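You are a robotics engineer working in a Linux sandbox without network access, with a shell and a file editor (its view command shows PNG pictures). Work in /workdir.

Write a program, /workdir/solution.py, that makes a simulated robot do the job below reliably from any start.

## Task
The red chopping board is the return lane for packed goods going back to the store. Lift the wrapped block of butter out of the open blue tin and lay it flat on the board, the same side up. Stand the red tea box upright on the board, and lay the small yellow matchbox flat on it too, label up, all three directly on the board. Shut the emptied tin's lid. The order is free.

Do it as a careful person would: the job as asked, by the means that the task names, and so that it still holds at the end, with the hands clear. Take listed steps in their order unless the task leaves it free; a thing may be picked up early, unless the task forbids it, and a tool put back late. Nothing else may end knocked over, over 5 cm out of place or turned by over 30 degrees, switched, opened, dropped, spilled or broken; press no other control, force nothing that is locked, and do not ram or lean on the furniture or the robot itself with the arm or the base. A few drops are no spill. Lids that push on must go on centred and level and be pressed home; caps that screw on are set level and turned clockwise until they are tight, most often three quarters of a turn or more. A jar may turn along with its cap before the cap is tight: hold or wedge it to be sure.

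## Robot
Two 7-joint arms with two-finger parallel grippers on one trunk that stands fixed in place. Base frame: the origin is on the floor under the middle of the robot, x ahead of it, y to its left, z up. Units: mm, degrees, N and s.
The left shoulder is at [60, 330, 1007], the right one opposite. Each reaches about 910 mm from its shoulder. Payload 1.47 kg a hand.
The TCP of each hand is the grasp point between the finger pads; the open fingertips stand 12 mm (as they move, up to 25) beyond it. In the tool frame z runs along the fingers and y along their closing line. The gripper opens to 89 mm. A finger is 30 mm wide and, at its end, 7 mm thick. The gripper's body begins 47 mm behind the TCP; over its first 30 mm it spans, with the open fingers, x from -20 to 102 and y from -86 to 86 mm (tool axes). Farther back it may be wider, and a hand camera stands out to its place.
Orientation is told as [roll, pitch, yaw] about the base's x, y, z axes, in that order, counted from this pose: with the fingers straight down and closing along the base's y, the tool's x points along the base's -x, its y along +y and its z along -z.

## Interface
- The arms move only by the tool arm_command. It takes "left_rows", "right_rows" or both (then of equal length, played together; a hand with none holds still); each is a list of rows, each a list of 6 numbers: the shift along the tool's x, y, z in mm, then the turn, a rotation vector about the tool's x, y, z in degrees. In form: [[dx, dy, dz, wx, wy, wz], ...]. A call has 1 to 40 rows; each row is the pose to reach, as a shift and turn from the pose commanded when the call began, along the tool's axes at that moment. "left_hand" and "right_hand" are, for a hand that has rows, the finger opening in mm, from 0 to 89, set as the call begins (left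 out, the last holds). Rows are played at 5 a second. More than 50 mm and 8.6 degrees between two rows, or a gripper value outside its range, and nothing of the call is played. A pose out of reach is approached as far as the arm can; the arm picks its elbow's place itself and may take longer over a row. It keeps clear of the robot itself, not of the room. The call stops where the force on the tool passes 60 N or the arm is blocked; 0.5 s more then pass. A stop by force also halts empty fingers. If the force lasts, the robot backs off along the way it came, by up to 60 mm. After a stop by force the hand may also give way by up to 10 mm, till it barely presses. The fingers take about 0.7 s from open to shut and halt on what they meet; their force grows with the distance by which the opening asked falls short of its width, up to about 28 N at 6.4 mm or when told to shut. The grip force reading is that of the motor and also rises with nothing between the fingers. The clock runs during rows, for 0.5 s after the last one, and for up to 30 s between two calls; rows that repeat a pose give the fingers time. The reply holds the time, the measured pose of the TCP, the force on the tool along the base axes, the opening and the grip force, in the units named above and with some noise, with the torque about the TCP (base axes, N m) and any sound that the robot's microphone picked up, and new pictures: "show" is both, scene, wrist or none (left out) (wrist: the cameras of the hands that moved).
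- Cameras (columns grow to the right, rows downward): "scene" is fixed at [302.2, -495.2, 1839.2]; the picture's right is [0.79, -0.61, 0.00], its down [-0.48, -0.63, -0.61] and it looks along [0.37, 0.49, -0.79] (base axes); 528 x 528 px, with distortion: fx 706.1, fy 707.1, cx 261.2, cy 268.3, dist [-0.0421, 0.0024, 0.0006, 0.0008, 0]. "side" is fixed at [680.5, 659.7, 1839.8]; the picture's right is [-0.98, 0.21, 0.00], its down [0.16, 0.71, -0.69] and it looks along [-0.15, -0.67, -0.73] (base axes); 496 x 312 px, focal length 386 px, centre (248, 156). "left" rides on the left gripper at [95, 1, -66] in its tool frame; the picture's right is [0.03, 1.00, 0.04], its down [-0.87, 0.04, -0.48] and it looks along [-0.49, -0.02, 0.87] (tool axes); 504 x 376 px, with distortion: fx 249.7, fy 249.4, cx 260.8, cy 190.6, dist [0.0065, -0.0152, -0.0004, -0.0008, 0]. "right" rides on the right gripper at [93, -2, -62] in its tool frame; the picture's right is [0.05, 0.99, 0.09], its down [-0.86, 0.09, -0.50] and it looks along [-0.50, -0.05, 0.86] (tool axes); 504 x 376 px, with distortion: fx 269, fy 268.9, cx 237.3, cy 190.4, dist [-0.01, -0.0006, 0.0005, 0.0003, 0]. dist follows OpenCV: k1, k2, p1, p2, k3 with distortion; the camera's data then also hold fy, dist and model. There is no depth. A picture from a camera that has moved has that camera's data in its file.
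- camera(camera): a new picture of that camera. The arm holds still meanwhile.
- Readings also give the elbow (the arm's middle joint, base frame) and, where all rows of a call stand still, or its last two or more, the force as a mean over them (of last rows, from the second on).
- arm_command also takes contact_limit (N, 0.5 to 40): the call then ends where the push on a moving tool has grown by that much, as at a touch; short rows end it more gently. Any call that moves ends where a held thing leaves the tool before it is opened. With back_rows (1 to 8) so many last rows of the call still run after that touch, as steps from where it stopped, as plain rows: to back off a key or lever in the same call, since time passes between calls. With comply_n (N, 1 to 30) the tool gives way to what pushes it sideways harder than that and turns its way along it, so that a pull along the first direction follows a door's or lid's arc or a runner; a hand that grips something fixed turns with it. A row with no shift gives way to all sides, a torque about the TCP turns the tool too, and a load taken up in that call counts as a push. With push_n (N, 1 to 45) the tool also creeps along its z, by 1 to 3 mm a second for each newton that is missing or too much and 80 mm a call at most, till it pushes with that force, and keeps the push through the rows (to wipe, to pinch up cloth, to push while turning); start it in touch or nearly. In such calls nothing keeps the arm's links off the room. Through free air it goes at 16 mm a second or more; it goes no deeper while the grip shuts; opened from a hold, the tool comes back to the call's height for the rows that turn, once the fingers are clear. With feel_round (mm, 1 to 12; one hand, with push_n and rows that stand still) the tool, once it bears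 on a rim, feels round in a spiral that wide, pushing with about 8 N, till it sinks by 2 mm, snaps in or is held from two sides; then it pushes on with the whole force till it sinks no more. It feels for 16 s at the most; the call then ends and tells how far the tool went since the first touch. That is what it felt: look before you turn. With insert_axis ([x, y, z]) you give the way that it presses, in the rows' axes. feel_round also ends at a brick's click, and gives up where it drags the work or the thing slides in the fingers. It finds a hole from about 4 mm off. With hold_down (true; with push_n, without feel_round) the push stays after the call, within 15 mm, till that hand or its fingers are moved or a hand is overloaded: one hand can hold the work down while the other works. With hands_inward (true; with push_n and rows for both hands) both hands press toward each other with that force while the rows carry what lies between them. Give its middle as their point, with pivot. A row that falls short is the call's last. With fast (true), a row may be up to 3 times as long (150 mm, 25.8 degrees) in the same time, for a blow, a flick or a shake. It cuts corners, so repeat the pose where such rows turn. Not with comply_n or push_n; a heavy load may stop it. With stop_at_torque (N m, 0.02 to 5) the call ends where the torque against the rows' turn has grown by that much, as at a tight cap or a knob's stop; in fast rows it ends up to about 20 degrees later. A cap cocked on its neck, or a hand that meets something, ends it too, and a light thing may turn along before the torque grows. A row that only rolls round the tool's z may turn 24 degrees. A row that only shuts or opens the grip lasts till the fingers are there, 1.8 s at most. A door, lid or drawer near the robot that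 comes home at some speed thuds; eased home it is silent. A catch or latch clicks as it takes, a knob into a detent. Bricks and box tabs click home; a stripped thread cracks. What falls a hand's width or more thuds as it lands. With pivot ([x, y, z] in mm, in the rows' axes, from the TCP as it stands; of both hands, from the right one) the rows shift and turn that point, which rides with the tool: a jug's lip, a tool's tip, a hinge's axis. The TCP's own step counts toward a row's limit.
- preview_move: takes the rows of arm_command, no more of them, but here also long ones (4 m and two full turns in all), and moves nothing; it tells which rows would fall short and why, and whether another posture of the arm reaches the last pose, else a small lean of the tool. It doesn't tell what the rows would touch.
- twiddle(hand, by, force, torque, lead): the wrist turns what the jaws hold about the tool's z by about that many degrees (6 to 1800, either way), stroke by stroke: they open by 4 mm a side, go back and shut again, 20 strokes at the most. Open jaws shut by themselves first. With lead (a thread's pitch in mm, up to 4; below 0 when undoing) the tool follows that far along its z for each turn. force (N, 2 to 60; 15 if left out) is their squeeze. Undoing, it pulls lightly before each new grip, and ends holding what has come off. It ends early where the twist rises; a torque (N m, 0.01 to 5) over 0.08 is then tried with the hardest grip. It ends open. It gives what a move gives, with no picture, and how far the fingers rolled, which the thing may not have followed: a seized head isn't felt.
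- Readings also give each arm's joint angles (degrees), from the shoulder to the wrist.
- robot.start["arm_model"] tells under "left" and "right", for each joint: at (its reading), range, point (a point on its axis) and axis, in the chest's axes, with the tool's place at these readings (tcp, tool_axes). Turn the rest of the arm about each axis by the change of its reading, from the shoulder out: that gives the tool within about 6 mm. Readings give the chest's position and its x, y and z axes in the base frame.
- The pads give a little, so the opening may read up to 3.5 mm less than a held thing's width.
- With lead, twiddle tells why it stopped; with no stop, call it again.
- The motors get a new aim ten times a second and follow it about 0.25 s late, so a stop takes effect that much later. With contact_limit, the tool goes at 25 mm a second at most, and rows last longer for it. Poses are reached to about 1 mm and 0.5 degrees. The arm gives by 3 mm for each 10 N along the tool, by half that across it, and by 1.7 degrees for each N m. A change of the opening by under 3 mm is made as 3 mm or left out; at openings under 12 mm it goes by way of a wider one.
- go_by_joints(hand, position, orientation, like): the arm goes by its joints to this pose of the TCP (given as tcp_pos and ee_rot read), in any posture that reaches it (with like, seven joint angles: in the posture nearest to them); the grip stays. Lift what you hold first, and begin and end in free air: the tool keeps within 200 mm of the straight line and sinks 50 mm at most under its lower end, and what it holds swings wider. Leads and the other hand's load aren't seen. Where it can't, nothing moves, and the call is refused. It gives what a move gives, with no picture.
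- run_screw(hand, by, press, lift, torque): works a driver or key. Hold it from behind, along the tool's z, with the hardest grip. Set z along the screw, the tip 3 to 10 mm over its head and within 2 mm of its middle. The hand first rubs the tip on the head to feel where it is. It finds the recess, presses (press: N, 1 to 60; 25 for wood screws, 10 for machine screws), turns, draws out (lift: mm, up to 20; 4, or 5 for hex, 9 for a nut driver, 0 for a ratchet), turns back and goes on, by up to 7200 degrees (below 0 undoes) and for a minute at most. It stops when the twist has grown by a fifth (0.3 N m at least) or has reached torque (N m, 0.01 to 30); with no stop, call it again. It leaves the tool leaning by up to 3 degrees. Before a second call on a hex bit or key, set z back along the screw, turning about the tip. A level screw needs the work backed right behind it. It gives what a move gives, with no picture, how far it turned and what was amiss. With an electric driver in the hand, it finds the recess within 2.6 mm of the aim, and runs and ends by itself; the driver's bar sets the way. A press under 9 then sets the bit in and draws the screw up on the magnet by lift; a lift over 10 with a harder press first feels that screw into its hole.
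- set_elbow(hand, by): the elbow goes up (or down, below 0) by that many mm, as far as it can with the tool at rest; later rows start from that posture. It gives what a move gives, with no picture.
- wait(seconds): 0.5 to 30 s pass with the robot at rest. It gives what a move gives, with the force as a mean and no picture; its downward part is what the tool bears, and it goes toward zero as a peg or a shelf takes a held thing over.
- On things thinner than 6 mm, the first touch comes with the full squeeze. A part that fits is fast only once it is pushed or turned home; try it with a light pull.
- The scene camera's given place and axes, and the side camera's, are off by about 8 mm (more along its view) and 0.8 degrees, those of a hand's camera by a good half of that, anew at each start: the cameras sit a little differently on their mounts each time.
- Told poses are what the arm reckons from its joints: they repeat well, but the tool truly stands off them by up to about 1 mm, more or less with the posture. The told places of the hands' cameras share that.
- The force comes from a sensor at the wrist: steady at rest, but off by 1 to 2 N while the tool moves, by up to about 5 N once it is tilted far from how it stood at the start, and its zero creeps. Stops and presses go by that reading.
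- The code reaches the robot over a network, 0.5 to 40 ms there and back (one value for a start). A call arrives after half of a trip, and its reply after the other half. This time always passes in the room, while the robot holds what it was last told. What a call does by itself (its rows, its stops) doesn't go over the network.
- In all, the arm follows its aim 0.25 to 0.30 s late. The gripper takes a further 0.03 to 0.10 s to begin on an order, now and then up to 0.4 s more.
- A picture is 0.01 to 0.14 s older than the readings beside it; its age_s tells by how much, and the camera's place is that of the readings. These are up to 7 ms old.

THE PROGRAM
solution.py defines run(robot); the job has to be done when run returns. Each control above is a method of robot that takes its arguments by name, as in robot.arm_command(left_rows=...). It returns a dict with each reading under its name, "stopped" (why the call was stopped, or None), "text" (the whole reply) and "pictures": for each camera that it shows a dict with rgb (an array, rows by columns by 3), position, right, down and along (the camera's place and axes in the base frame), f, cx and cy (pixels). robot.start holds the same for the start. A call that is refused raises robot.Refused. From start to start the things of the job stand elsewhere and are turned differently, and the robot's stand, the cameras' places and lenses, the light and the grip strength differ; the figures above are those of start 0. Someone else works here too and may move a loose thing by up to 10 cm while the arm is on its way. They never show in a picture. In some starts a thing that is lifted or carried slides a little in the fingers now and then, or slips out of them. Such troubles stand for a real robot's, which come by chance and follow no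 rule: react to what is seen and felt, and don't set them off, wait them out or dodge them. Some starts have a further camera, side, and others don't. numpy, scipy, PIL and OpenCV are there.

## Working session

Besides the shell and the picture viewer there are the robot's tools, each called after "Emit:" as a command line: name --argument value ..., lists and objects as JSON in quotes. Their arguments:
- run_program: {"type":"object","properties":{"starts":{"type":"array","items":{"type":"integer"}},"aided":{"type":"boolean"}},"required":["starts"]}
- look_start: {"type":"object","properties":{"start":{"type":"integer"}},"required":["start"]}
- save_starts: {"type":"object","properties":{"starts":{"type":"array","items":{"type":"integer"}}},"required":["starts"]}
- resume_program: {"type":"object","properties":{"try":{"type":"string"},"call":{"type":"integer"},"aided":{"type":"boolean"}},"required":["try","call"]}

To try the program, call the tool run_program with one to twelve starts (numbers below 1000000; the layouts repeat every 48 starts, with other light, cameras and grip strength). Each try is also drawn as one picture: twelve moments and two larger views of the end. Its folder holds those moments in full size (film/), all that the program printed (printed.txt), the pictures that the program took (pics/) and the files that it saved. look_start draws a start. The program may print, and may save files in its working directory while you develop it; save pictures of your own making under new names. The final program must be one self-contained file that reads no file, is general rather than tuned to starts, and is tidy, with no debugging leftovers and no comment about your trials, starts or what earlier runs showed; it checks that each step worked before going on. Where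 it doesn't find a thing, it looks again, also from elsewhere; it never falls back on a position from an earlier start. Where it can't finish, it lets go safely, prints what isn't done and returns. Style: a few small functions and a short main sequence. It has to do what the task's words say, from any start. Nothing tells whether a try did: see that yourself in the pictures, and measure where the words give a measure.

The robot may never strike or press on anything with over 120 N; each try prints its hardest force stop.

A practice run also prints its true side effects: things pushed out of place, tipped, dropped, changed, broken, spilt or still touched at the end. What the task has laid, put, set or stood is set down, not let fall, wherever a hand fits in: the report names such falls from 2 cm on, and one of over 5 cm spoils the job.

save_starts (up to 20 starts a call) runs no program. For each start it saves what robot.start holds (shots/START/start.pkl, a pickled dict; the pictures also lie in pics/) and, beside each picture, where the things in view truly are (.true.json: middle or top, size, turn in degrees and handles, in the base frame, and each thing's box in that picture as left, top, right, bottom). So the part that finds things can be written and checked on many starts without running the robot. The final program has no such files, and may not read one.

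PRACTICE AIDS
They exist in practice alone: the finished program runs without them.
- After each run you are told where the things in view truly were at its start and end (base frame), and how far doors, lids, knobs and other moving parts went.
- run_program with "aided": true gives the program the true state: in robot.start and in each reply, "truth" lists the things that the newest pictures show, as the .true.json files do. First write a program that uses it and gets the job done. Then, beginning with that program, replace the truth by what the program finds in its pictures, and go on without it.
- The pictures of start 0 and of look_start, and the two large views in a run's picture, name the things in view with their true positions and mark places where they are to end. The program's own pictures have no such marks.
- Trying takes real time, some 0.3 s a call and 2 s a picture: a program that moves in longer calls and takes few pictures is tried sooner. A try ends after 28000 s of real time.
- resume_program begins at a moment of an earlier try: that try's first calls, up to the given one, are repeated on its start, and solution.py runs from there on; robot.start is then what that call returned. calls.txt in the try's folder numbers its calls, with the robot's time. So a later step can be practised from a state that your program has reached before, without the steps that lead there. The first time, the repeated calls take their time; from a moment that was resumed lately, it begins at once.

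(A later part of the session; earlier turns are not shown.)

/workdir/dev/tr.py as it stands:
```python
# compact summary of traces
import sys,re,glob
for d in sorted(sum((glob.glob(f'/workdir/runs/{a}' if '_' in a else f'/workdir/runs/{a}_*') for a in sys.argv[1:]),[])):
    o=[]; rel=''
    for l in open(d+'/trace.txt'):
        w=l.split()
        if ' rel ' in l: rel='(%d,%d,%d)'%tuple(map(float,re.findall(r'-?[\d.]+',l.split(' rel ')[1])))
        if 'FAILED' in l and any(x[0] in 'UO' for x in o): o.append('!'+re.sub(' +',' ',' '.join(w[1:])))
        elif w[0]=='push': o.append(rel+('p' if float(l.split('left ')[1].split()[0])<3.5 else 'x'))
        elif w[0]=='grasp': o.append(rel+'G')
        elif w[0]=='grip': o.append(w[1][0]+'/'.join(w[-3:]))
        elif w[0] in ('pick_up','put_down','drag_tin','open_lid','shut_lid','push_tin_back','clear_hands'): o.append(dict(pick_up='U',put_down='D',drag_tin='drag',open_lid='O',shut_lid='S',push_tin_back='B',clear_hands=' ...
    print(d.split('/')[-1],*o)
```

```bash
cd /workdir && cat src/d_carry.py src/e_tin.py
```

```text
# ---------------------------------------------------------------- carrying

def span(box, heading):
    """The width of a box between the fingers of a hand with that heading."""
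    return box.size[int(abs(wrap(heading - box.yaw, 180)) < 45)]


def loose(box, heading):
    """An opening that passes round the box."""
    return min(span(box, heading) + 22, OPEN)


def free_spots(world, name, halt_cost):
    """Places for a thing and their costs: on the board, or before it as a halt on the way there."""
    board, size = world.things["board"], SIZES[name]
    x, y, turn = grid(range(-190, 21, 15), range(-150, 151, 15), range(0, 360, 15))
    spots = Box(board.point(x, y, (size[2] - board.size[2]) / 2), board.yaw + turn, size)
    margin = inset(spots, board)
    on_board = margin > 18
    beside = board.local(spots.corners())[..., 0].max(1) < -board.size[0] / 2 - 15
    spots.centre[on_board, 2] += board.size[2]
    space = room(spots, world.obstacles(name, "counter", "board"))
    astray = abs(y + GOODS[name] * np.sign(board.local(world.things["tin"].centre)[1]))
    cost = np.where(on_board, astray + 0.2 * abs(x + 40) + np.maximum(30 - margin, 0), halt_cost + 0.1 * astray)
    usable = (on_board | beside) & (space > 25)
    return spots.pick(usable), (cost - 0.5 * np.minimum(space, 90))[usable]


def set_down_way(world, arm, name, hold, spots, costs):
    """Cost, place and way for setting down the thing, when it is held at that pose."""
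    poses = carried(hold, world.things[name], spots)
    aslant = abs(np.sin(np.radians(poses[:, 5] - bearing(spots.centre - arm.shoulder))))
    ways = np.stack([shifted(poses, UP * (LIFT - 12)), poses, backed(poses, 75)], 1)
    opening, obstacles = loose(world.things[name], hold[5]), world.obstacles(name, "counter", "board")
    cost, index, way = arm.best_way(ways, opening, obstacles, 11, costs + 15 * aslant)
    return cost, spots.pick(index), way


def choose_grasp(world, name, halt_cost):
    """The arm and the way to take a thing that lead to the best place for it."""
    box, spots, options = world.things[name], free_spots(world, name, halt_cost), []
    pitch, obstacles = np.array([0, 15, 30, 45]), world.obstacles(name, "counter", "board")
    half, (cos, sin, _) = box.size[2] / 2, direction(pitch).T
    height = np.maximum(half - 42 * cos + 15.5 * sin, (3 if name == "matchbox" else 14) + 15.5 * sin - half)
    for arm, heading in product(world.arms, box.yaw + np.arange(0, 360, 90 if name == "matchbox" else 180)):
        tips = box.point(0, 0, height) + 10 * sin[:, None] * direction(heading)
        holds = tips_at(tips, 0, pitch, heading, span(box, heading))
        ways = np.stack([backed(holds, 72 + half / 2), holds, shifted(holds, UP * LIFT)], 1)
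        costs = abs(pitch - 20) / 2 + 3 * span(box, heading) - 8 * clearance(holds, hand_shape(OPEN), obstacles).clip(max=12)
        for cost, _, way in arm.clear_ways(ways, loose(box, heading), obstacles, 6, costs):
            with suppress(Trouble):
                options.append((cost + set_down_way(world, arm, name, way[1], *spots)[0], arm, way))
    if not options:
        raise Trouble(f"no hand has room or reach to carry the {name}")
    return min(options, key=lambda option: option[0])[1:]


def close_on(world, arm, name):
    """Closes the fingers on a thing, again and a little tighter until they hold it. That lines it up with them."""
    box, pose = world.things[name], arm.pose
    width = span(box, pose[5])
    for squeeze in (-2, 3, -2, 4, -2, 4, -2, 5, -2, 5, -2, 5, -2, 6, -2, 6, -2, 7):
        arm.grip(width - squeeze)
        if (force := arm.grip_force()) > HOLDS[name] - 0.6 * (squeeze - 3):  # what is soft gets less
            break
    axes = tool_axes(pose)
    centre = box.centre - axes[:, 1] * ((box.centre - pose[:3]) @ axes[:, 1])
    world.things[name] = Box(centre, box.yaw + wrap(pose[5] - box.yaw, 90), box.size)
    world.set_down.discard(name)
    arm.load = (world.things[name].edge_points() - pose[:3]) @ axes
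    if arm.read("grip_width") > width + 1.3 or force < 2:
        raise Trouble(f"the fingers did not close on the {name}")


def lift(world, arm, name, height):
    """Lifts the thing that lies between the fingers. Returns the pose of the hold."""
    hold = arm.pose
    close_on(world, arm, name)
    arm.rise(height)
    if arm.read("gripper_force") < 1:
        raise Trouble(f"the {name} did not come along")
    return hold


def pick_up(world, name, halt_cost):
    """Takes a thing from the counter or the board. Returns the arm and the pose of its hold."""
    for _ in range(4):
        arm, way = choose_grasp(world, name, halt_cost)
        box = world.things[name]
        arm.take_over()
        arm.travel(way[0], world.obstacles(), OPEN)
        if arm.spot(name) < 25:
            way = carried(way, box, world.things[name])
            arm.move(way[0])
            arm.grip(loose(world.things[name], way[0, 5]))
            if arm.feel(way[1]) < 4 and arm.spot(name) < 15:
                return arm, lift(world, arm, name, LIFT)
            arm.move(way[0], speed=15)
            arm.spot(name)
    raise Trouble(f"the fingers did not get round the {name}")


def put_down(world, arm, name, hold, halt_cost):
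    """Sets the held thing down until it touches, lets go and looks where it stands."""
    _, spot, way = set_down_way(world, arm, name, hold, *free_spots(world, name, halt_cost))
    arm.travel(way[0], world.obstacles(name))
    if arm.feel(shifted(way[1], -20 * UP)) < 2:
        raise Trouble(f"the {name} did not touch down")
    arm.load = None
    arm.grip(loose(spot, way[1, 5]))
    world.things[name] = spot
    world.set_down.add(name)
    arm.move(backed(arm.pose, 75), speed=15)
    arm.grip(OPEN)
    arm.spot(name)


def on_board(world, name):
    return name in world.set_down and inset(world.things[name], world.things["board"]) > 5


def bring_to_board(world, name):
    for halt_cost in (500 if name == "butter" else 70, 500, 500):  # soft butter is handled as little as possible
        if not on_board(world, name):
            arm, hold = lift_butter(world) if name == "butter" and butter_in_tin(world) else pick_up(world, name, halt_cost)
            put_down(world, arm, name, hold, halt_cost)
    if not on_board(world, name):
        raise Trouble(f"the {name} did not get onto the board")


# ---------------------------------------------------------------- the tin

def tin_arm(world):
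    arm = min(world.arms, key=lambda arm: np.linalg.norm(world.things["tin"].centre - arm.shoulder))
    arm.take_over()
    return arm


def inspect_tin(world, arm):
    """Looks straight down at the tin, and updates it, its lid and what lies in it."""
    for _ in range(3):
        tin = world.things["tin"]
        back = np.arange(0, 100, 10)
        poses = make_pose(tin.point(-55 - back, 0, 140), 0, 34 + back / 4, tin.yaw)
        arm.travel(arm.best_way(from_above(poses, 1), OPEN, world.obstacles(), 15, back)[2][1], world.obstacles(), OPEN)
        views, full = [arm.look()], butter_in_tin(world)
        if world.locate("tin", views) < 25:
            if full:
                world.locate("butter", views)
            return world.things["tin"]
    raise Trouble("the tin does not stay in its place")


def note_tin_at(world, goal):
    """Notes that the tin has been moved, with its lid and what lies in it."""
    tin = world.things["tin"]
    for name in ["lid", "tin"] + ["butter"] * butter_in_tin(world):
        box = world.things[name]
        world.things[name] = replace(box, centre=goal.point(*tin.local(box.centre)), yaw=box.yaw + goal.yaw - tin.yaw)


def work_place(world, arm):
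    """The tin's own place, or one before it, that is clear of the shelf and in reach of an upright hand."""
    home, turn = world.tin_home, np.array([0, -15, 15, -30, 30])
    length = max(np.linalg.norm((home.centre - arm.shoulder)[:2]) - 605,
                 75 - world.things["shelf"].distance(home.centre + 600 * UP))
    places = replace(home, centre=home.centre - length * direction(home.yaw + turn), yaw=home.yaw + 0 * turn)
    space = room(places, world.obstacles("counter", "tin", "lid", "butter"))
    return home if length < 20 else places.pick(np.argmin(abs(turn) / 3 - 5 * np.minimum(space, 15)))


def drag_tin(world, arm, goal):
    """Pinches a side wall and slides the tin to the goal."""
    tin = world.things["tin"]
    if room(goal, world.obstacles("counter", "tin", "lid", "butter")) < 0:
        raise Trouble("there is no room before the tin")
    side, x, pitch = grid((-1, 1), (-25, -10, 5), (25, 35, 45))
    pinch = make_pose(tin.point(x, side * (tin.size[1] - WALL) / 2, tin.size[2] / 2 - 3), 0, pitch, tin.yaw)
    there = clearance(carried(pinch, tin, goal), hand_shape(30), world.obstacles("tin", "lid", "butter"))
    cost = abs(x + 10) / 5 - np.minimum(there, 15)
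    way = arm.best_way(from_above(pinch, 55), 30, world.obstacles(), 4, cost)[2]
    arm.travel(way[0], world.obstacles(), 30)
    if arm.feel(way[1]) > 4:
        raise Trouble("the hand did not get over the tin's wall")
    arm.grip(0)
    arm.move(carried(arm.pose, tin, goal), speed=8)
    note_tin_at(world, goal)
    arm.grip(30)
    arm.rise(55)


def sweep_lid(world, arm, angles, radii, heights):
    """Leads the outer fingertip of a hand that leans over the tin along the lid's arc."""
    tin = world.things["tin"]
    tips = np.array([lid_point(tin, *place) for place in zip(angles, radii, heights)])
    ways = []
    for side in (1, -1):
        poses = tips_at(tips + 35 * side * direction(tin.yaw + 90), 35 * side, 0, tin.yaw + 90 * side, 60)
        poses = shifted(poses, -30 * side * tool_axes(poses)[..., 1])
        ways.append([backed(poses[0], 50), *poses])
    way = arm.best_way(np.array(ways), 60, world.obstacles("tin", "lid", "butter"), 10)[2]
    arm.travel(way[0], world.obstacles(), 60)
    if arm.feel(way[1]) > 5:
        raise Trouble("the hand met the edge of the lid")
    arm.move(*way[2:], speed=8)
    world.things["lid"] = lid_box(tin, angles[-1])


def open_lid(world, arm):
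    sweep_lid(world, arm, (min(world.things["lid"].pitch, 88), 103), (105, 105), (-25, -10))
    arm.move(backed(arm.pose, 50))


def shut_lid(world):
    """Swings the lid down and presses it, harder each time, until its catch holds it."""
    arm = tin_arm(world)
    for force in (10, 25, 40):
        tin = inspect_tin(world, arm)
        if world.things["lid"].pitch > 60 and tin.offset(place := work_place(world, arm)) > 25:
            drag_tin(world, arm, place)
            inspect_tin(world, arm)
        angles = np.linspace(world.things["lid"].pitch, 0, 8)
        sweep_lid(world, arm, angles, 110 + 0.08 * angles, 10 + 0.2 * angles)
        arm.feel(shifted(arm.pose, -35 * UP), limit=force)
        arm.rise(60)
        inspect_tin(world, arm)
        if world.things["lid"].pitch < 2:
            world.lid_limit = 0
            return
    raise Trouble("the lid does not stay shut")


def push_tin_back(world):
    """Pushes the tin back to where it stood, with both fingers on its front."""
    arm = tin_arm(world)
    for _ in range(3):
        tin, home = inspect_tin(world, arm), world.tin_home
        if home is None or np.linalg.norm(tin.centre - home.centre) < 25:
            return
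        pitch = np.array([35, 25, 15])
        touch = tips_at(tin.point(-tin.size[0] / 2 - 13, 0, -10), 0, pitch, tin.yaw, OPEN)
        before = shifted(touch, -15 * direction(tin.yaw))
        ways = np.stack([shifted(before, 90 * UP), before, touch, carried(touch, tin, home)], 1)
        way = arm.best_way(ways, OPEN, world.obstacles("tin", "lid", "butter"), 5, -pitch)[2]
        arm.travel(way[0], world.obstacles())
        if arm.feel(way[1]) > 5:
            raise Trouble("the hand met something before the tin")
        arm.move(*way[2:], speed=6)
        note_tin_at(world, home)
        arm.move(backed(arm.pose, 60))
    raise Trouble("the tin did not go back to its place")
```

```bash
cd /workdir && cat src/f_butter.py src/g_main.py; cat dev/aided.sh; cat dev/w1.py; cat dev/xs.py dev/x6.py dev/x7.py
```

```text
# ---------------------------------------------------------------- the butter in the tin
# The hand fits round the butter only when it lies along a diagonal of the tin,
# so a fingertip first pushes it there. A place of the butter is (x, y, turn in radians) in the
# axes of the tin, and points in those axes are complex numbers.

BUTTER, INSIDE = np.divide(SIZES["butter"][:2], 2), np.divide(SIZES["tin"][:2], 2) - WALL
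SHIFTS = np.arange(-66, 67)
DIPS = [(46, 6.8), (-46, 6.8), (0, 6.8), (0, 14)]  # finger and depth
TIP_FRICTION, WALL_FRICTION, GYRATION = 0.2, 0.4, 54


def butter_in_tin(world):
    return bool(abs(world.things["tin"].local(world.things["butter"].centre))[:2].max() < 70)


def round_butter(world):
    """The obstacles round the butter. The lid counts as thick, so that no part of the hand gets behind it."""
    lid = world.things["lid"]
    return world.obstacles("butter") + [replace(lid, centre=lid.point(-6, 0, 46), size=np.add(lid.size, [12, 0, 96]))]


def awkwardness(places):
    """Below 0.5 where the fingers get round the butter with ease."""
    askew = abs(wrap(np.degrees(places[..., 2]), 180)) - 38
    return np.hypot(np.hypot(places[..., 0], places[..., 1]) / 32, askew / 13)


def depths(places, points):
    """The points in the axes of the butter, and how deep they lie under its ends and its sides."""
    local = (points - (places[..., :1] + 1j * places[..., 1:2])) * np.exp(-1j * places[..., 2:])
    return local, BUTTER[0] - abs(local.real), BUTTER[1] - abs(local.imag)


def shove(lever, normal, depth, drag, friction):
    """How the butter gives way to a contact that reaches that deep into it and drags along it."""
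    lever, depth, drag = lever / normal / GYRATION, depth.clip(0), (drag / normal).imag
    a, b = -lever.imag, lever.real
    rub = ((1 + a * a) * drag - a * b * depth) / np.maximum((1 + b * b) * depth - a * b * drag, 1e-6)
    rub = rub.clip(-friction, friction)
    push = depth / np.maximum(1 + a * (a + b * rub), 0.5)
    shift = push * (1 + 1j * rub) * normal
    return np.stack([shift.real, shift.imag, push * (a + b * rub) / GYRATION], -1)


def slide(places, points, step):
    """Where the butter gets to after a small step of the fingertip's points, and how far it is jammed."""
    each, moved = np.arange(len(places)), np.zeros_like(places)
    for _ in range(3):
        now = places + moved
        local, end, side = depths(now, points)
        deepest, turn = (each, np.minimum(end, side).argmax(1)), np.exp(1j * now[:, 2])
        local, end, side = local[deepest], end[deepest], side[deepest]
        normal = -np.where(end < side, np.copysign(1, local.real), 1j * np.copysign(1, local.imag))
        contacts = [(local * turn, normal * turn, np.minimum(end, side), step, TIP_FRICTION)]
        for axis, unit in enumerate((1, 1j)):
            out = np.copysign(1, now[:, axis]) * unit
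            corner = (np.copysign(BUTTER[0], (out / turn).real) + 1j * np.copysign(BUTTER[1], (out / turn).imag)) * turn
            contacts.append((corner, -out, abs(now[:, axis]) + (corner / out).real - INSIDE[axis], 0, WALL_FRICTION))
        for lever, normal, depth, drag, friction in contacts:
            moved += shove(lever, normal, depth, drag - moved[:, 0] - 1j * (moved[:, 1] + moved[:, 2] * lever), friction)
    return places + moved, np.minimum(end, side)


def roll_out(places, tips, count=16):
    """The places along strokes, given by the fingertip's points at both ends, up to any jam."""
    step, found, free = (tips[:, 1] - tips[:, 0]) / count, [places], np.ones(len(places), bool)
    for number in range(1, count + 1):
        places, jam = slide(found[-1], tips[:, 0] + number * step, step[:, 0])
        free &= jam < 1.2
        found.append(np.where(free[:, None], places, found[-1]))
    return np.stack(found[1:], 1)


def dip(finger, depth, roll, heading):
    """Dips a finger below the butter's top in the middle of the tin. Returns the hand's pose, points round the
    dipped part, and which of the SHIFTS along x and along y keep the hand off the walls and the open lid.

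    A finger is given as the opening with the sign of its side, or as 0 for both, shut.
    """
    pose, shape = make_pose(0 * UP, roll, 0, heading), hand_shape(abs(finger))
    points, own = shape @ tool_axes(pose).T, shape[:, 1] * finger >= 0
    lowest = points[own, 2].min()
    pose[:3] = np.r_[-points[own & (shape[:, 2] > 22), :2].mean(0), abs(roll) / 8 - depth - lowest]
    points += pose[:3]
    wet = points[own & (points[:, 2] < 0.8)] @ [1, 1j, 0]
    corners = wet[(wet[:, None] * np.exp(-1j * np.radians(heading + np.arange(45, 360, 90)))).real.argmax(0)]
    outline = np.r_[corners, (corners + np.roll(corners, 1)) / 2]
    height = points[:, 2] - (SIZES["tin"][2] - FLOOR - SIZES["butter"][2])
    free = np.array([abs(abs(np.unique(points[height < 3, axis].round()) + SHIFTS[:, None]) - wall).min(1) > 4.6
                     for axis, wall in enumerate(INSIDE + WALL / 2)])
    free[0] &= SHIFTS + (points[:, 0] - 0.15 * height.clip(0, 130))[height > 0].max() < INSIDE[0] - 1
    return pose, outline, free


@lru_cache(None)
def strokes():
    """Many strokes that keep off the tin: the opening, and at both ends the pose and the dipped part's outline."""
    found = []
    for (finger, depth), heading in product(DIPS, range(0, 360, 10)):
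        poses, outlines, free = map(np.array, zip(*(dip(finger, depth, roll, heading) for roll in range(-28, 29, 7))))
        rolls = rng.integers(len(poses), size=(1500, 2))
        rolls = rolls[free.any(2).all(1)[rolls].all(1)]
        wishes = rng.uniform(-1, 1, (len(rolls), 2, 2)) * [[66], [45]]
        spots = (abs(wishes.cumsum(1)[..., None] - SHIFTS) + 999 * ~free[rolls]).argmin(-1)
        roll, x, y = np.int32(np.linspace(*np.dstack([rolls, spots]).swapaxes(0, 1), 9).round()).T
        shifts = SHIFTS[spots] @ [1, 1j]
        other = shifts[:, 0] + 1j * finger * np.exp(1j * np.radians(heading))  # an idle finger stays outside
        usable = (free[roll, 0, x] & free[roll, 1, y]).all(1) & (abs(abs(np.diff(shifts)[:, 0]) - 40) < 28)
        usable &= (finger == 0) | (abs(other.real) > INSIDE[0]) | (abs(other.imag) > INSIDE[1])
        found.append((np.full(usable.sum(), abs(finger)), (poses[rolls] + SHIFTS[spots] @ np.eye(6)[:2])[usable],
                      (outlines[rolls] + shifts[..., None])[usable]))
    return [np.concatenate(part) for part in zip(*found)]


def plan_push(place, tips):
    """The stroke, and the share of it, that begins the best series of up to four pushes."""
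    places, costs, firsts, best = place[None], np.zeros(1), None, (np.inf, None)
    for _ in range(4):
        state, stroke = rng.integers((len(places), len(tips)), size=(200000, 2)).T
        gap = -np.minimum(*depths(places[state], tips[stroke, 0])[1:]).max(1)
        state, stroke = np.unique(np.c_[state, stroke][(gap > 3.5) & (gap < 18)], axis=0).T
        ends = roll_out(places[state], tips[stroke])
        push, step = np.nonzero(abs((ends - places[state, None]) / [4, 4, 0.07]).max(-1) > 1)
        if len(push) == 0:
            break
        firsts = np.c_[stroke[push], (step + 1) / ends.shape[1]] if firsts is None else firsts[state[push]]
        places = ends[push, step]
        costs = costs[state[push]] + 0.2 + 0.08 * awkwardness(places)
        order = np.argsort(costs + awkwardness(places).clip(0.45), kind="stable")
        best = min(best, (costs[order[0]] + 2 * max(awkwardness(places[order[0]]), 0.45), tuple(firsts[order[0]])))
        if best[0] < costs.min() + 1.3:
            break
        distinct = order[np.sort(np.unique(np.round(places[order] / [5, 5, 0.1]), axis=0, return_index=True)[1])[:100]]
        places, costs, firsts = places[distinct], costs[distinct], firsts[distinct]
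    if best[1] is None:
        raise Trouble("no finger gets down beside the butter")
    return int(best[1][0]), best[1][1]


def push_butter(world, arm):
    tin, butter = world.things["tin"], world.things["butter"]
    openings, ends, tips = strokes()
    level = Box(np.r_[0, 0, tin.centre[2] - butter.top], 0, tin.size)
    ends = arm.unwound(carried(ends, level, tin))
    usable = arm.slack(np.concatenate([ends, shifted(ends, 85 * UP)], 1)).min(1) > 3
    usable[usable] = is_clear(ends[usable], hand_shape(46)[::20], world.obstacles("tin", "lid", "butter"), 15)
    place=np.r_[tin.local(butter.centre)[:2], np.radians(butter.yaw - tin.yaw)]
    index, share = plan_push(place, tips[usable])
    start, end = ends[usable][index]
    way = np.linspace(start, start + share * (end - start), 10)
    rec=dict(place=place,tips=tips[usable][index],share=share,opening=openings[usable][index],way=way,tin=vars(tin),butter=vars(butter)); rec['pred']=roll_out(place[None],rec['tips'][None])[0,round(share*16)-1]; world.robot.moves.append((-1,rec))
    arm.travel(shifted(way[0], UP * 85), world.obstacles(), int(openings[usable][index]))
    rec['left']=arm.feel(way[0]); rec['p0']=arm.pose; f0=arm.read('ft_force'); rec['f']=f0*0
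    if rec['left'] < 3.5:
        way[:, 2] += (arm.pose[2] - way[0, 2] + 0.5) * bool(world.readings["stopped"])
        arm.move(*way[1:], speed=4)
        rec['p1']=arm.pose; rec['f']=arm.read('ft_force')-f0
        arm.move(way[-2])
    say('   push o%d z%.0f %s %s len %.0f left %.1f F %s pred %s %.0f'%(rec['opening'],start[2]-butter.top,wrap(start[3:]-[0,0,tin.yaw]),way[-1,3:5],share*np.linalg.norm((end-start)[:2]),rec['left'],rec['f'],rec['pred'][:2],wrap(np.degrees(rec['pred'][2]),180)))
    arm.rise(85)


def butter_ways(world, arm, opening, margin):
    """Yields ways on which the fingers go down round the butter and swing it to the middle of the tin.

    The knuckles stay near the middle all along, so at first the hand leans toward the butter.
    """
    tin, butter, obstacles = world.things["tin"], world.things["butter"], round_butter(world)
    along, depth, twist, x, y = grid(range(-9, 10, 3), (10, 12, 15, 19), (0, -2, 2), range(-6, 7, 3), range(-6, 7, 3))
    heading = tin.yaw + 180 + wrap(butter.yaw - tin.yaw, 180) + twist
    tips = butter.point(along, 0, butter.size[2] / 2 - depth)
    lean = (tips - tin.point(x, y)) @ [1, 1j, 0] / np.exp(1j * np.radians(heading))
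    roll, pitch, swing = np.degrees(-lean.imag / 75), np.degrees(lean.real / 75), lean.imag[:, None] * direction(heading - 90)
    ways = from_above(tips_at(tips, roll, pitch, heading, opening), 105)
    held = Box(butter.centre + swing, heading, butter.size)
    fits = (inset(held, tin) > WALL - 2) & (depth > 4 + abs(lean.imag) * opening / 150)
    cost = abs(along) + abs(twist) + np.hypot(x, y) / 2 - depth / 2
    for _, index, way in arm.clear_ways(ways[fits], opening, obstacles + [butter], margin, cost[fits]):
        upright = tips_at((tips + swing)[fits][index], 0, *way[1, 4:], opening)
        if arm.slack(upright) > 0 and clearance(upright, hand_shape(opening), obstacles) > margin:
            yield *way, upright


def reach_round_butter(world, arm):
    """Brings the fingers round the butter. Returns whether there was room for that."""
    for margin, opening in product((4.5, 3), (68, 64)):
        for above, round_it, upright in butter_ways(world, arm, opening, margin):
            arm.travel(above, world.obstacles(), opening)
            left = arm.feel(round_it); say('   grasp m%.1f o%d %s left %.1f'%(margin,opening,wrap(round_it[3:]-[0,0,world.things['tin'].yaw+180]),left))
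            if left > 4:
                raise Trouble("the hand met something on its way to the butter")
            arm.move(upright, speed=4)
            return True
    return False


def lift_butter(world):
    """Makes room round the butter and lifts it out of the tin. Returns the arm and the pose of its hold."""
    arm, opened = tin_arm(world), False
    for _ in range(20):
        tin = inspect_tin(world, arm)
        world.tin_home = world.tin_home or tin
        if tin.offset(place := work_place(world, arm)) > (45 if place is world.tin_home else 25):
            drag_tin(world, arm, place)
        elif not opened or world.things["lid"].pitch < 93:
            open_lid(world, arm)
            opened = True
        elif reach_round_butter(world, arm):
            world.butter_lifted = True
            return arm, lift(world, arm, "butter", tin.size[2] + 15)
        else:
            push_butter(world, arm)
    raise Trouble("the fingers find no room round the butter")


# ---------------------------------------------------------------- the job

def touch_board(world):
    """Finds the height of the counter by touching the board."""
    board = world.things["board"]
    y, turn = grid(range(-120, 121, 20), range(-60, 61, 20))
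    ways = from_above(tips_at(board.point(-65, y, 6), 0, 35, board.yaw + turn, OPEN), 70)
    arm, way = best_arm(world, ways, world.obstacles("board", "counter"), 35, abs(y) / 20 + abs(turn) / 5)
    arm.travel(way[0], world.obstacles(), OPEN)
    if not 1 < arm.feel(shifted(way[1], -25 * UP), limit=4) < 55:
        raise Trouble("the hand did not find the top of the board")
    lowest = (arm.pose[2] + hand_shape(OPEN) @ tool_axes(arm.pose)[2]).min()
    world.counter = lowest - board.size[2]
    arm.rise(70)
    world.locate_all()


def clear_hands(world):
    """Sets down whatever is held, lets go and parks both hands."""
    for arm in world.arms:
        with suppress(Trouble, world.robot.Refused):
            if arm.load is not None and arm.read("gripper_force") > 1:
                arm.feel(shifted(arm.pose, (world.counter + 25 - arm.pose[2]) * UP))
            if arm.load is not None or arm.read("gripper_force") > 5 and arm.read("grip_width") > 1:
                arm.grip(min(OPEN, int(arm.read("grip_width")) + 16))
            arm.load = None
            if arm.pose[2] < world.counter + 160:
                arm.retreat(min(100, world.counter + 165 - arm.pose[2]))
        with suppress(Trouble, world.robot.Refused):
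            arm.park()


def attempt(world, step, *arguments):
    """Does a step; after trouble it clears the hands, looks round and tries again."""
    for _ in range(6):
        try:
            step(world, *arguments)
            return True
        except (Trouble, world.robot.Refused) as trouble:
            print(f"{step.__name__}: {trouble}")
            clear_hands(world)
            with suppress(Trouble):
                world.survey()
    return False


def left_undone(world):
    undone = [f"the {name} is not on the board" for name in GOODS if not on_board(world, name)]
    if world.lid_limit:
        undone.append("the lid is not shut")
    if world.tin_home and np.linalg.norm(world.things["tin"].centre - world.tin_home.centre) > 40:
        undone.append("the tin is not back in its place")
    return undone


def run(robot):
    world = World(robot)
    if not (attempt(world, World.survey) and attempt(world, touch_board)):
        print("Nothing is done: the things were not found.")
        return
    for _ in range(2):
        for name in GOODS:
            attempt(world, bring_to_board, name)
        if world.lid_limit and not butter_in_tin(world):
            attempt(world, shut_lid)
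        attempt(world, push_tin_back)
        clear_hands(world)
        attempt(world, World.survey)
        clear_hands(world)
        if not left_undone(world):
            print("Done.")
            return
    print("Not done:", "; ".join(left_undone(world)))
#!/bin/bash
cd /workdir; cat src/a_geo.py src/b_see.py src/c_arm.py src/b_world.py src/d_carry.py src/e_tin.py src/f_butter.py src/g_main.py > dev/clean.py
cat dev/clean.py dev/aid.py dev/w1.py "$@" > solution.py; python -c "import ast;ast.parse(open('solution.py').read())"

# ---- logging of the vision against the truth
LOG=open('trace.txt','w')
def say(*a): print(*a,file=LOG,flush=True)
_loc=World.locate
def _locate(s,name,views):
    try: d=_loc(s,name,views)
    except Trouble: say('   see %s FAILED %.2f'%(name,_last[0])); raise
    b=s.things[name]; t=s.robot.box(name) if s.robot.K else None; o='   see %s #%d s%.2f moved %.0f'%(name,len(s.robot.log)-1,_last[0],d)
    if t is not None:
        e=np.linalg.norm((b.centre-t.centre)[:2]); o+=' err %s %.1f'%(b.centre-t.centre,wrap(b.yaw-t.yaw,180))
        if name=='tin': o+=' lid %.0f/%.0f'%(s.things['lid'].pitch,s.robot.box('lid').pitch)
        if e>8 or abs(wrap(b.yaw-t.yaw,180))>8: o+=' BAD'
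    if name=='butter' and butter_in_tin(s): o+=' rel %s %.0f'%(s.things['tin'].local(b.centre)[:2],wrap(b.yaw-s.things['tin'].yaw,180))
    say(o); return d
World.locate=_locate
_con=consensus; _last=[0]
def consensus(*a):
    r=_con(*a); _last[0]=r[1]; return r
_fc=find_cup
def find_cup(w,v):
    r=_fc(w,v); say('   cup',r and r.centre,'%.2f'%getattr(w,'cupvotes',0)); return r
def _tr(f):
    def g(*a,**k):
        if a[0].robot.n>MAXCALLS: raise SystemExit('too long')
        r=f(*a,**k)
        if r is not False and not (r is None and f.__name__=='grasp_butter'): say(f.__name__,*[x.name if isinstance(x,Arm) else x for x in a if isinstance(x,(str,Arm))],'t=%.0f call %d'%(a[0].readings['time_s'],a[0].robot.n))
        return r
    g.__name__=f.__name__; return g
for _n in 'touch_board pick_up put_down drag_tin open_lid push_butter turn_butter lift_butter shut_lid push_tin_back clear_hands'.split():
    if _n in globals(): globals()[_n]=_tr(globals()[_n])
_co=close_on
def close_on(w,arm,name):
    try: return _co(w,arm,name)
    finally: say('   grip',name,arm.opening,arm.read('grip_width'),arm.read('gripper_force'))
MAXCALLS=600
_run=run
def run(robot):
    spy=Spy(robot)
    try: _run(spy)
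    finally: pickle.dump(spy.log,open('log.pkl','wb')); pickle.dump(spy.moves,open('moves.pkl','wb')); print('t=%.0f calls %d'%(spy.last['time_s'],spy.n))
def setup(robot,counter):
    w=World(robot); w.counter=counter; w.butter_lifted=True; robot.box=lambda n:None; w.survey(); return w
ims=[]
def shot(w,hand,cam='scene',z=80,size=190):
    robot=w.robot; p=robot.camera(camera=cam)['pictures'][cam]; c=View(p).project(w.things['tin'].point(0,0,z)); u,v=int(c.real),int(c.imag)
    a=cv2.resize(cv2.getRectSubPix(np.array(p['rgb'])[...,::-1].copy(),(size,size),(u,v)),(380,380),interpolation=cv2.INTER_CUBIC)
    b=cv2.resize(np.array(robot.camera(camera=hand)['pictures'][hand]['rgb'])[...,::-1],(380,284)); ims.append(np.vstack([a,b])); cv2.imwrite('m.png',np.hstack(ims))
def _run(robot):
    w=setup(robot,895); arm=tin_arm(w); tin=inspect_tin(w,arm); shot(w,'right')
    sweep_lid(w,arm,(104,103),(118,118),(31,31)); shot(w,'right')
    for i,a in enumerate(range(96,55,-8)):
        tip=lid_point(tin,a,110+.08*a,10+.2*a); p=tips_at(tip+35*direction(tin.yaw+90),35,0,arm.pose[5],60); p=shifted(p,-30*tool_axes(p)[:,1])
        arm.move(p,speed=6); print(a,arm.read('ft_force'))
        if i%2: shot(w,'right')
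def _run(robot):
    w=World(robot); arm=w.arms[0]; p0=arm.pose
    def go(o,n=5,poses=None,**k):
        arm.opening=o; arm.command(np.array([arm.pose]*n if poses is None else poses),left_hand=o,**k); return '!' if w.readings['stopped'] else ''
    def test(label,start,o,N=10,**k):
        out=[]
        for i in range(N):
            go(70,3)
            if start!=70: go(start,3)
            s=go(o,**k); a=arm.read('gripper_force'); w.readings=robot.wait(seconds=0.6); b=arm.read('gripper_force')
            out.append('%s%s%.1f/%.1f'%(s,'(%.0f)'%a if abs(a-b)>1.5 else '',arm.read('grip_width'),b))
        print(label,start,o,*out,flush=True)
    test('',57,51); test('',70,51); test('',54,51); test('',57,53); test('',57,49); test('',54,49); test('',89,49,n=8); test('',57,47)
    test('comply',57,51,comply_n=2); go(77)
```

```bash
cd /workdir && ls runs | tail -40 && cat runs/055*/printed.txt && cat runs/054*/printed.txt runs/053*/printed.txt; python dev/tr.py 052 | cut -c1-400 | head -120
```

```text
040_start35
041_start35
042_start11
042_start2
042_start31
042_start35
043_start35
044_start35
045_start35
046_start35
047_start35
048_start35
049_start11
050_start11
050_start19
050_start2
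050_start28
050_start31
050_start35
051_start11
051_start18
051_start19
051_start26
051_start5
051_start8
052_start48
052_start49
052_start51
052_start52
052_start54
052_start55
052_start57
052_start58
052_start60
052_start61
052_start62
052_start63
053_start51
054_start51
055_start52
 57 51 52.3/3.3 51.9/3.3 !52.3/3.7 !52.3/2.9 !52.3/3.3 !51.9/2.9 51.5/4.0 52.3/3.2 !51.5/3.7 51.9/3.1
 70 51 !(0)52.3/2.5 !51.5/4.0 51.9/3.4 51.5/4.3 51.9/2.9 !51.9/2.7 51.5/4.4 51.9/3.4 !51.9/3.4 !51.9/3.5
 54 51 !(4)51.9/2.9 !51.5/4.7 !(3)53.0/0.1 !(0)49.5/18.1 !(0)51.9/3.3 !52.3/2.6 !(1)51.9/3.4 !(0)49.5/17.6 !(0)52.3/3.3 !(0)50.7/17.2
 57 53 !(0)52.6/1.9 !53.4/0.3 53.0/1.1 !52.6/1.7 !(0)52.6/1.7 53.0/0.9 !52.6/1.4 53.4/0.8 !(0)53.0/1.7 !53.4/1.1
 57 49 51.1/6.1 51.1/6.1 51.1/5.9 51.1/6.2 50.7/6.8 50.7/7.4 50.7/7.6 50.7/7.9 50.7/7.1 50.7/7.1
 54 49 51.1/5.9 51.1/5.8 51.1/6.0 51.1/5.8 50.7/6.3 51.1/5.7 51.1/6.1 51.1/5.8 51.1/5.9 51.1/5.9
 89 49 50.7/7.1 50.7/7.1 50.7/6.8 50.7/7.4 50.7/7.6 50.7/7.3 50.7/7.0 50.7/7.9 50.7/7.3 50.7/7.4
 57 47 49.9/11.4 49.9/12.0 49.9/11.4 49.9/11.4 49.9/11.7 49.9/11.5 49.9/11.2 49.9/11.5 49.9/11.8 49.9/11.6
comply 57 51 52.3/2.3 !(0)51.9/2.8 !(3)54.2/0.1 51.9/2.7 !(2)49.1/17.4 !51.9/3.6 !(2)56.6/0.0 51.5/3.3 51.9/3.0 !51.9/2.9
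t=950 calls 351
96 [ 0.1 -0.1 -0.4]
88 [-0.1 -0.5 -0.2]
80 [-0.2  0.   0.1]
72 [ 0.  -0.5  1.6]
64 [ 0.1 -0.2  0.3]
56 [ 0.3 -0.3  1.6]
t=793 calls 35
stale
t=748 calls 0
Traceback (most recent call last):
  File "solution.py", line 1263, in run
    try: _run(spy)
         ~~~~^^^^^
  File "solution.py", line 1272, in _run
    w=setup(robot); arm=w.arms[1]; arm.opening=60; tin=w.things['tin']; ims=[]
  File "solution.py", line 1268, in setup
    if robot.box(n) is not None: w.things[n]=robot.box(n)
       ~~~~~~~~~^^^
  File "solution.py", line 1216, in box
    L=s.K['pantry tin lid']; yaw=float(bearing(np.array(L['axis']))-90); tin=Box(np.array(L['pivot'])-65*direction(yaw)-52*UP,yaw,SIZES['tin'],name="tin")
      ~~~^^^^^^^^^^^^^^^^^^
KeyError: 'pantry tin lid'
052_start48 t67/69.2/5.4 U CLEAR38 t67/69.2/5.8 U D m35/38.0/18.5 U D drag O (0,-9,62)x (0,-9,62)x (-1,-9,62)x (-1,-9,62)x (-1,-9,62)x (-1,-9,62)p (5,-13,55)p (6,-11,54)p (-6,5,47)G b51/52.4/5.2 D b50/51.6/6.8 U D !tin FAILED 0.39 CLEAR286 S CLEAR339 CLEAR379 CLEAR418 CLEAR459 CLEAR498 CLEAR538 CLEAR554 CLEAR570 CLEAR594
052_start49 t66/68.3/6.6 U D m35/38.1/18.8 U CLEAR69 CLEAR83 m52/54.9/18.3 U D drag O (-2,-15,1)p (-1,1,-6)p (-4,-24,-25)p (-1,-13,-34)G b50/52.4/6.6 D b51/52.9/5.2 U D S B CLEAR268 CLEAR282
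052_start51 t67/69.5/9.2 U CLEAR41 !butter FAILED 0.44 t67/74.4/24.0 CLEAR71 !butter FAILED 0.52 t72/74.8/9.1 CLEAR97 !butter FAILED 0.50 t67/73.9/23.7 CLEAR128 !butter FAILED 0.50 t67/73.9/24.2 CLEAR157 !butter FAILED 0.54 t67/73.7/23.1 CLEAR186 !butter FAILED 0.52 m35/38.1/17.8 U D m35/38.1/18.0 U D drag O (-6,-3,56)p (2,-9,47)G b50/51.7/5.3 D b50/51.3/5.3 U D !tin FAILED 0.30 CLEAR371 !tin FAIL
052_start52 t67/68.6/5.6 U CLEAR42 t67/68.6/5.4 U D m34/37.8/21.4 U D drag O (4,-6,43)G b51/51.9/4.6 CLEAR153 O (-1,-1,43)G b52/49.9/16.5 D b50/51.5/5.4 CLEAR237 b50/51.1/5.2 CLEAR286 b50/51.5/4.5 CLEAR335 b50/51.5/4.7 CLEAR384 b50/51.5/4.7 CLEAR433 S B CLEAR470 CLEAR484 b50/51.1/4.9 CLEAR520 b50/51.5/4.2 CLEAR569 b50/51.5/4.8
052_start54 t67/69.6/7.0 U D m35/37.9/18.0 U D drag O (-15,3,-72)p (-13,5,-70)p (-6,13,-64)p (7,15,-52)p (8,8,-51)p (-5,-6,-41)G b51/53.2/5.0 D b51/53.2/6.4 U D S B CLEAR224 CLEAR240
052_start55 t66/68.5/6.9 U D m35/38.1/17.8 U D drag CLEAR81 CLEAR95 CLEAR110 CLEAR125 CLEAR139 CLEAR152 CLEAR167 CLEAR183 CLEAR196 CLEAR212 CLEAR227 CLEAR240 CLEAR256 CLEAR269 CLEAR269 CLEAR284 CLEAR299 CLEAR315 CLEAR330 CLEAR345 CLEAR360 CLEAR376 CLEAR389 CLEAR404 CLEAR420 CLEAR435 CLEAR450 CLEAR466
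052_start57 t67/68.8/5.7 U D m35/38.0/18.8 U D drag O (-5,-3,-17)p (0,10,-28)G b50/50.8/4.3 D b48/48.0/1.4 CLEAR204 b48/48.0/0.8 CLEAR282 b48/48.0/1.3 CLEAR363 b48/48.0/1.1 CLEAR443 b48/48.0/0.9 CLEAR521 b48/48.0/1.5 CLEAR602
052_start58 t67/69.7/6.1 U D m35/38.1/18.7 U D drag O (-3,14,-5)p (-4,5,-10)p (-5,-11,-20)p (0,1,-32)G b52/54.3/6.7 D b52/54.0/6.1 U D S B CLEAR185 CLEAR200
052_start60 t67/69.2/5.6 U D m35/38.0/18.8 U D drag O (1,17,-4)p (3,6,4)p (7,-10,14)p (2,4,25)G b49/50.8/5.4 D b49/50.8/5.4 U D S B CLEAR252 CLEAR267
052_start61 t67/69.6/6.8 U D m35/38.0/18.8 U D drag O (-5,-14,-36)G b52/54.4/6.4 D b52/54.4/6.3 U D S B CLEAR149 CLEAR165
052_start62 t67/70.0/7.9 U D m35/38.0/18.7 U D drag O (5,14,-65)p (-9,7,-58)p (3,17,-46)G b51/52.8/7.0 D S B CLEAR160 CLEAR174
052_start63 t67/69.2/5.6 U D m35/38.0/18.1 U D drag O (5,-20,-2)p (9,-13,-4)p (7,3,-12)p (1,-17,-22)p (5,-2,-34)G b49/50.7/4.2 D b49/50.4/4.2 U D S B CLEAR267 CLEAR282
```

```bash
cd /workdir && grep -h "grip butter\|grip tea" runs/05[0-2]*/trace.txt runs/04[5-9]*/trace.txt -H | sed 's/runs\///; s/\/trace.txt: *grip//' | awk '{k=$1" "$2; $1="";$2=""; a[k]=a[k]" |"$0} END{for(k in a) print k, a[k]}' | sort | cut -c1-200; cat dev/gg.py
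```

```text
050_start11 butter  |  57 63.6 23.8 |  57 62.0 16.8 |  57 61.2 16.5 |  57 61.2 13.9 |  57 61.2 14.6
050_start11 tea  |  box 67 68.7 9.0
050_start19 butter  |  57 60.4 14.1 |  57 60.0 12.0 |  57 60.0 11.4 |  57 59.6 9.7 |  57 58.4 7.2
050_start19 tea  |  box 67 69.2 8.5
050_start2 butter  |  57 58.3 4.7 |  52 54.0 5.3 |  52 54.0 5.3
050_start2 tea  |  box 67 69.6 8.3
050_start28 butter  |  52 56.5 11.9 |  52 56.9 13.7 |  52 57.6 14.7 |  52 55.4 10.1 |  52 54.4 4.7
050_start28 tea  |  box 66 68.0 5.5
050_start31 butter  |  51 52.0 4.1 |  50 52.0 4.5
050_start31 tea  |  box 66 68.3 5.2
050_start35 butter  |  52 52.9 2.1 |  48 48.8 3.3 |  48 48.5 2.0 |  48 48.5 2.6
050_start35 tea  |  box 67 68.8 9.5
051_start11 butter  |  52 53.6 5.9 |  52 53.2 5.6
051_start11 tea  |  box 67 68.7 8.6
051_start18 butter  |  52 52.9 4.5 |  51 52.5 5.8 |  51 52.5 5.0
051_start18 tea  |  box 67 69.6 7.8
051_start19 butter  |  51 52.8 6.8 |  52 53.6 4.9
051_start19 tea  |  box 67 69.6 7.6
051_start26 butter  |  51 52.4 4.9 |  51 52.8 4.5
051_start26 tea  |  box 67 70.0 7.0
051_start5 butter  |  52 53.6 5.0 |  51 53.3 5.9
051_start5 tea  |  box 67 69.1 5.3
051_start8 butter  |  51 52.8 5.0 |  51 52.8 4.9
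051_start8 tea  |  box 67 69.3 5.7
052_start48 butter  |  51 52.4 5.2 |  50 51.6 6.8
052_start48 tea  |  box 67 69.2 5.4 |  box 67 69.2 5.8
052_start49 butter  |  50 52.4 6.6 |  51 52.9 5.2
052_start49 tea  |  box 66 68.3 6.6
052_start51 butter  |  50 51.7 5.3 |  50 51.3 5.3
052_start51 tea  |  box 67 69.5 9.2 |  box 67 74.4 24.0 |  box 72 74.8 9.1 |  box 67 73.9 23.7 |  box 67 73.9 24.2 |  box 67 73.7 23.1
052_start52 butter  |  51 51.9 4.6 |  52 49.9 16.5 |  50 51.5 5.4 |  50 51.1 5.2 |  50 51.5 4.5 |  50 51.5 4.7 |  50 51.5 4.7 |  50 51.1 4.9 |  50 51.5 4.2 |  50 51.5 4.8
052_start52 tea  |  box 67 68.6 5.6 |  box 67 68.6 5.4
052_start54 butter  |  51 53.2 5.0 |  51 53.2 6.4
052_start54 tea  |  box 67 69.6 7.0
052_start55 tea  |  box 66 68.5 6.9
052_start57 butter  |  50 50.8 4.3 |  48 48.0 1.4 |  48 48.0 0.8 |  48 48.0 1.3 |  48 48.0 1.1 |  48 48.0 0.9 |  48 48.0 1.5
052_start57 tea  |  box 67 68.8 5.7
052_start58 butter  |  52 54.3 6.7 |  52 54.0 6.1
052_start58 tea  |  box 67 69.7 6.1
052_start60 butter  |  49 50.8 5.4 |  49 50.8 5.4
052_start60 tea  |  box 67 69.2 5.6
052_start61 butter  |  52 54.4 6.4 |  52 54.4 6.3
052_start61 tea  |  box 67 69.6 6.8
052_start62 butter  |  51 52.8 7.0
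052_start62 tea  |  box 67 70.0 7.9
052_start63 butter  |  49 50.7 4.2 |  49 50.4 4.2
052_start63 tea  |  box 67 69.2 5.6
import pickle,sys
d,h,a,b=sys.argv[1:5]; M=[m for m in pickle.load(open(f'/workdir/runs/{d}/moves.pkl','rb')) if int(a)<=m[0]<=int(b)]; z=None
for k,r in M:
    w,f,p=r[h+'_grip_width'],r[h+'_gripper_force'],r[h+'_tcp_pos'][2]
    if w>56.5 and f<0.6: print('.',end=''); continue
    if z is None or abs(p-z)>3: print(' [%d z%.0f p%.0f fz%.1f]'%(k,p,r[h+'_ee_rot'][1],r[h+'_ft_force'][2]),end='')
    z=p; print(' %.1f/%.1f%s'%(w,f,'!' if r['stopped'] else ''),end='')
print()
```

```bash
cd /workdir && python dev/gg.py 052_start57 left 100 205; grep -n "lift_butter\|grasp\|push_butter" runs/052_start57/trace.txt | head; sed -n 108,135p runs/052_start57/calls.txt | cut -c1-150; python dev/gg.py 050_start35 left 60 260 | cut -c1-1500;  python dev/gg.py 050_start35 right 60 260 | cut -c1-1500
```

```text
.......................................... [145 z940 p30 fz0.7] 52.4/1.5 52.4/0.9 52.4/1.8 56.4/0.1 56.4/0.1 56.4/0.1 51.6/2.9 51.6/2.9 51.6/3.1 56.4/0.1 56.4/0.1 56.4/0.1 52.0/2.3! 51.6/1.1 51.6/0.7 56.4/0.0 56.4/0.1 56.4/0.0 50.4/2.3 50.4/2.0 50.4/2.1... 51.2/3.0! 50.0/0.1 50.0/0.6 50.0/0.3... 50.4/0.5 50.4/0.9 50.4/0.4... 48.0/1.4 48.0/1.4 48.0/2.0... 50.0/0.2! 50.0/0.1 50.0/0.0... 48.8/2.9! 48.0/1.0 48.0/1.4 [197 z935 p30 fz-1.9] 48.0/1.6! 48.0/1.5! 48.0/0.8! 48.0/2.0!....
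39:push_butter right t=215 call 93
42:   grasp m3.0 o68 [  8.1   4.4 -29.9] left 0.2
44:lift_butter t=273 call 126
108 248.0 s arm_command
109 249.2 s wait
110 250.4 s wait
111 252.1 s arm_command
112 253.3 s wait
113 254.5 s wait
114 256.2 s arm_command
115 257.4 s wait
116 258.6 s wait
117 260.4 s arm_command
118 261.6 s wait
119 262.8 s wait
120 264.5 s arm_command
121 265.7 s wait
122 266.9 s wait
123 268.6 s arm_command
124 269.8 s wait
125 271.0 s wait
126 273.3 s arm_command
127 278.9 s arm_command
128 281.2 s arm_command
129 282.1 s arm_command
130 284.1 s arm_command
131 285.8 s arm_command
132 287.5 s arm_command
133 287.5 s camera
134 291.8 s arm_command
135 297.4 s arm_command
 [60 z974 p15 fz0.5] 54.8/18.2 54.8/18.3 [62 z941 p15 fz1.0] 54.8/18.0! 54.8/17.8!...........................................................................................................................................................................
.......... [72 z1053 p25 fz0.5] 30.0/0.0 [73 z998 p25 fz0.4] 30.0/0.1 3.0/25.4 3.3/25.6 30.0/0.0 [77 z1053 p25 fz0.3] 30.0/0.1 [78 z1091 p34 fz0.2] 30.0/0.1........... [92 z1042 p0 fz0.4] 46.2/0.0 [93 z956 p0 fz0.8] 46.2/0.0 46.2/0.1 46.2/0.2 [96 z1040 p0 fz0.8] 46.2/0.0 [97 z1091 p34 fz0.1] 46.2/0.0... [102 z1047 p0 fz0.4] 0.0/22.1 [103 z961 p0 fz0.0] 0.0/22.4 0.0/22.3 0.0/21.9 [106 z1045 p-0 fz0.3] 0.0/21.9 [107 z1086 p30 fz0.1] 0.0/22.2 [108 z1091 p34 fz-0.1] 0.0/21.9.......... [120 z944 p0 fz0.3] 53.3/0.8! 48.5/17.0 52.9/2.1 52.9/2.1 [124 z1058 p0 fz0.1] 52.2/0.0 [125 z1042 p1 fz0.5] 52.2/0.1 [126 z972 p0 fz0.8] 52.2/0.0 [127 z926 p0 fz1.3] 52.2/0.3! 52.2/0.6!........................... [167 z944 p2 fz0.5] 57.4/0.6 57.4/0.7. 51.4/2.6 51.4/2.3 51.4/2.1 51.4/1.6 56.2/0.1 56.2/0.0 56.2/0.1 56.2/0.2 51.4/3.3 51.4/2.7 51.1/2.5 51.1/2.9....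 51.4/2.2! 51.4/2.1 51.4/1.9 51.4/1.5.... 50.7/2.9 50.3/2.9 50.7/2.8 50.3/2.5 56.2/0.0 56.2/0.0 56.2/0.1 56.2/0.0 50.7/2.5 50.3/2.5 50.3/2.6 50.3/2.0 56.2/0.0 56.2/0.1 56.2/0.1 56.2/0.1 50.0/3.6 50.0/3.6 50.0/4.1 50.0/3.5.... 50.0/3.6 50.0/3.4 50.0/3.6 50.0/3.4.... 49.6/2.4! 49.6/1.8 49.6/2.2 49.6/1.5 56.2/0.1 56.2/0.0 56.2/0.2 56.2/0.0 48.8/2.5 48.5/2.0 48.5/2.6 48.8/3.3 [238 z978 p2 fz0.4] 47.7/0.0!.............
```

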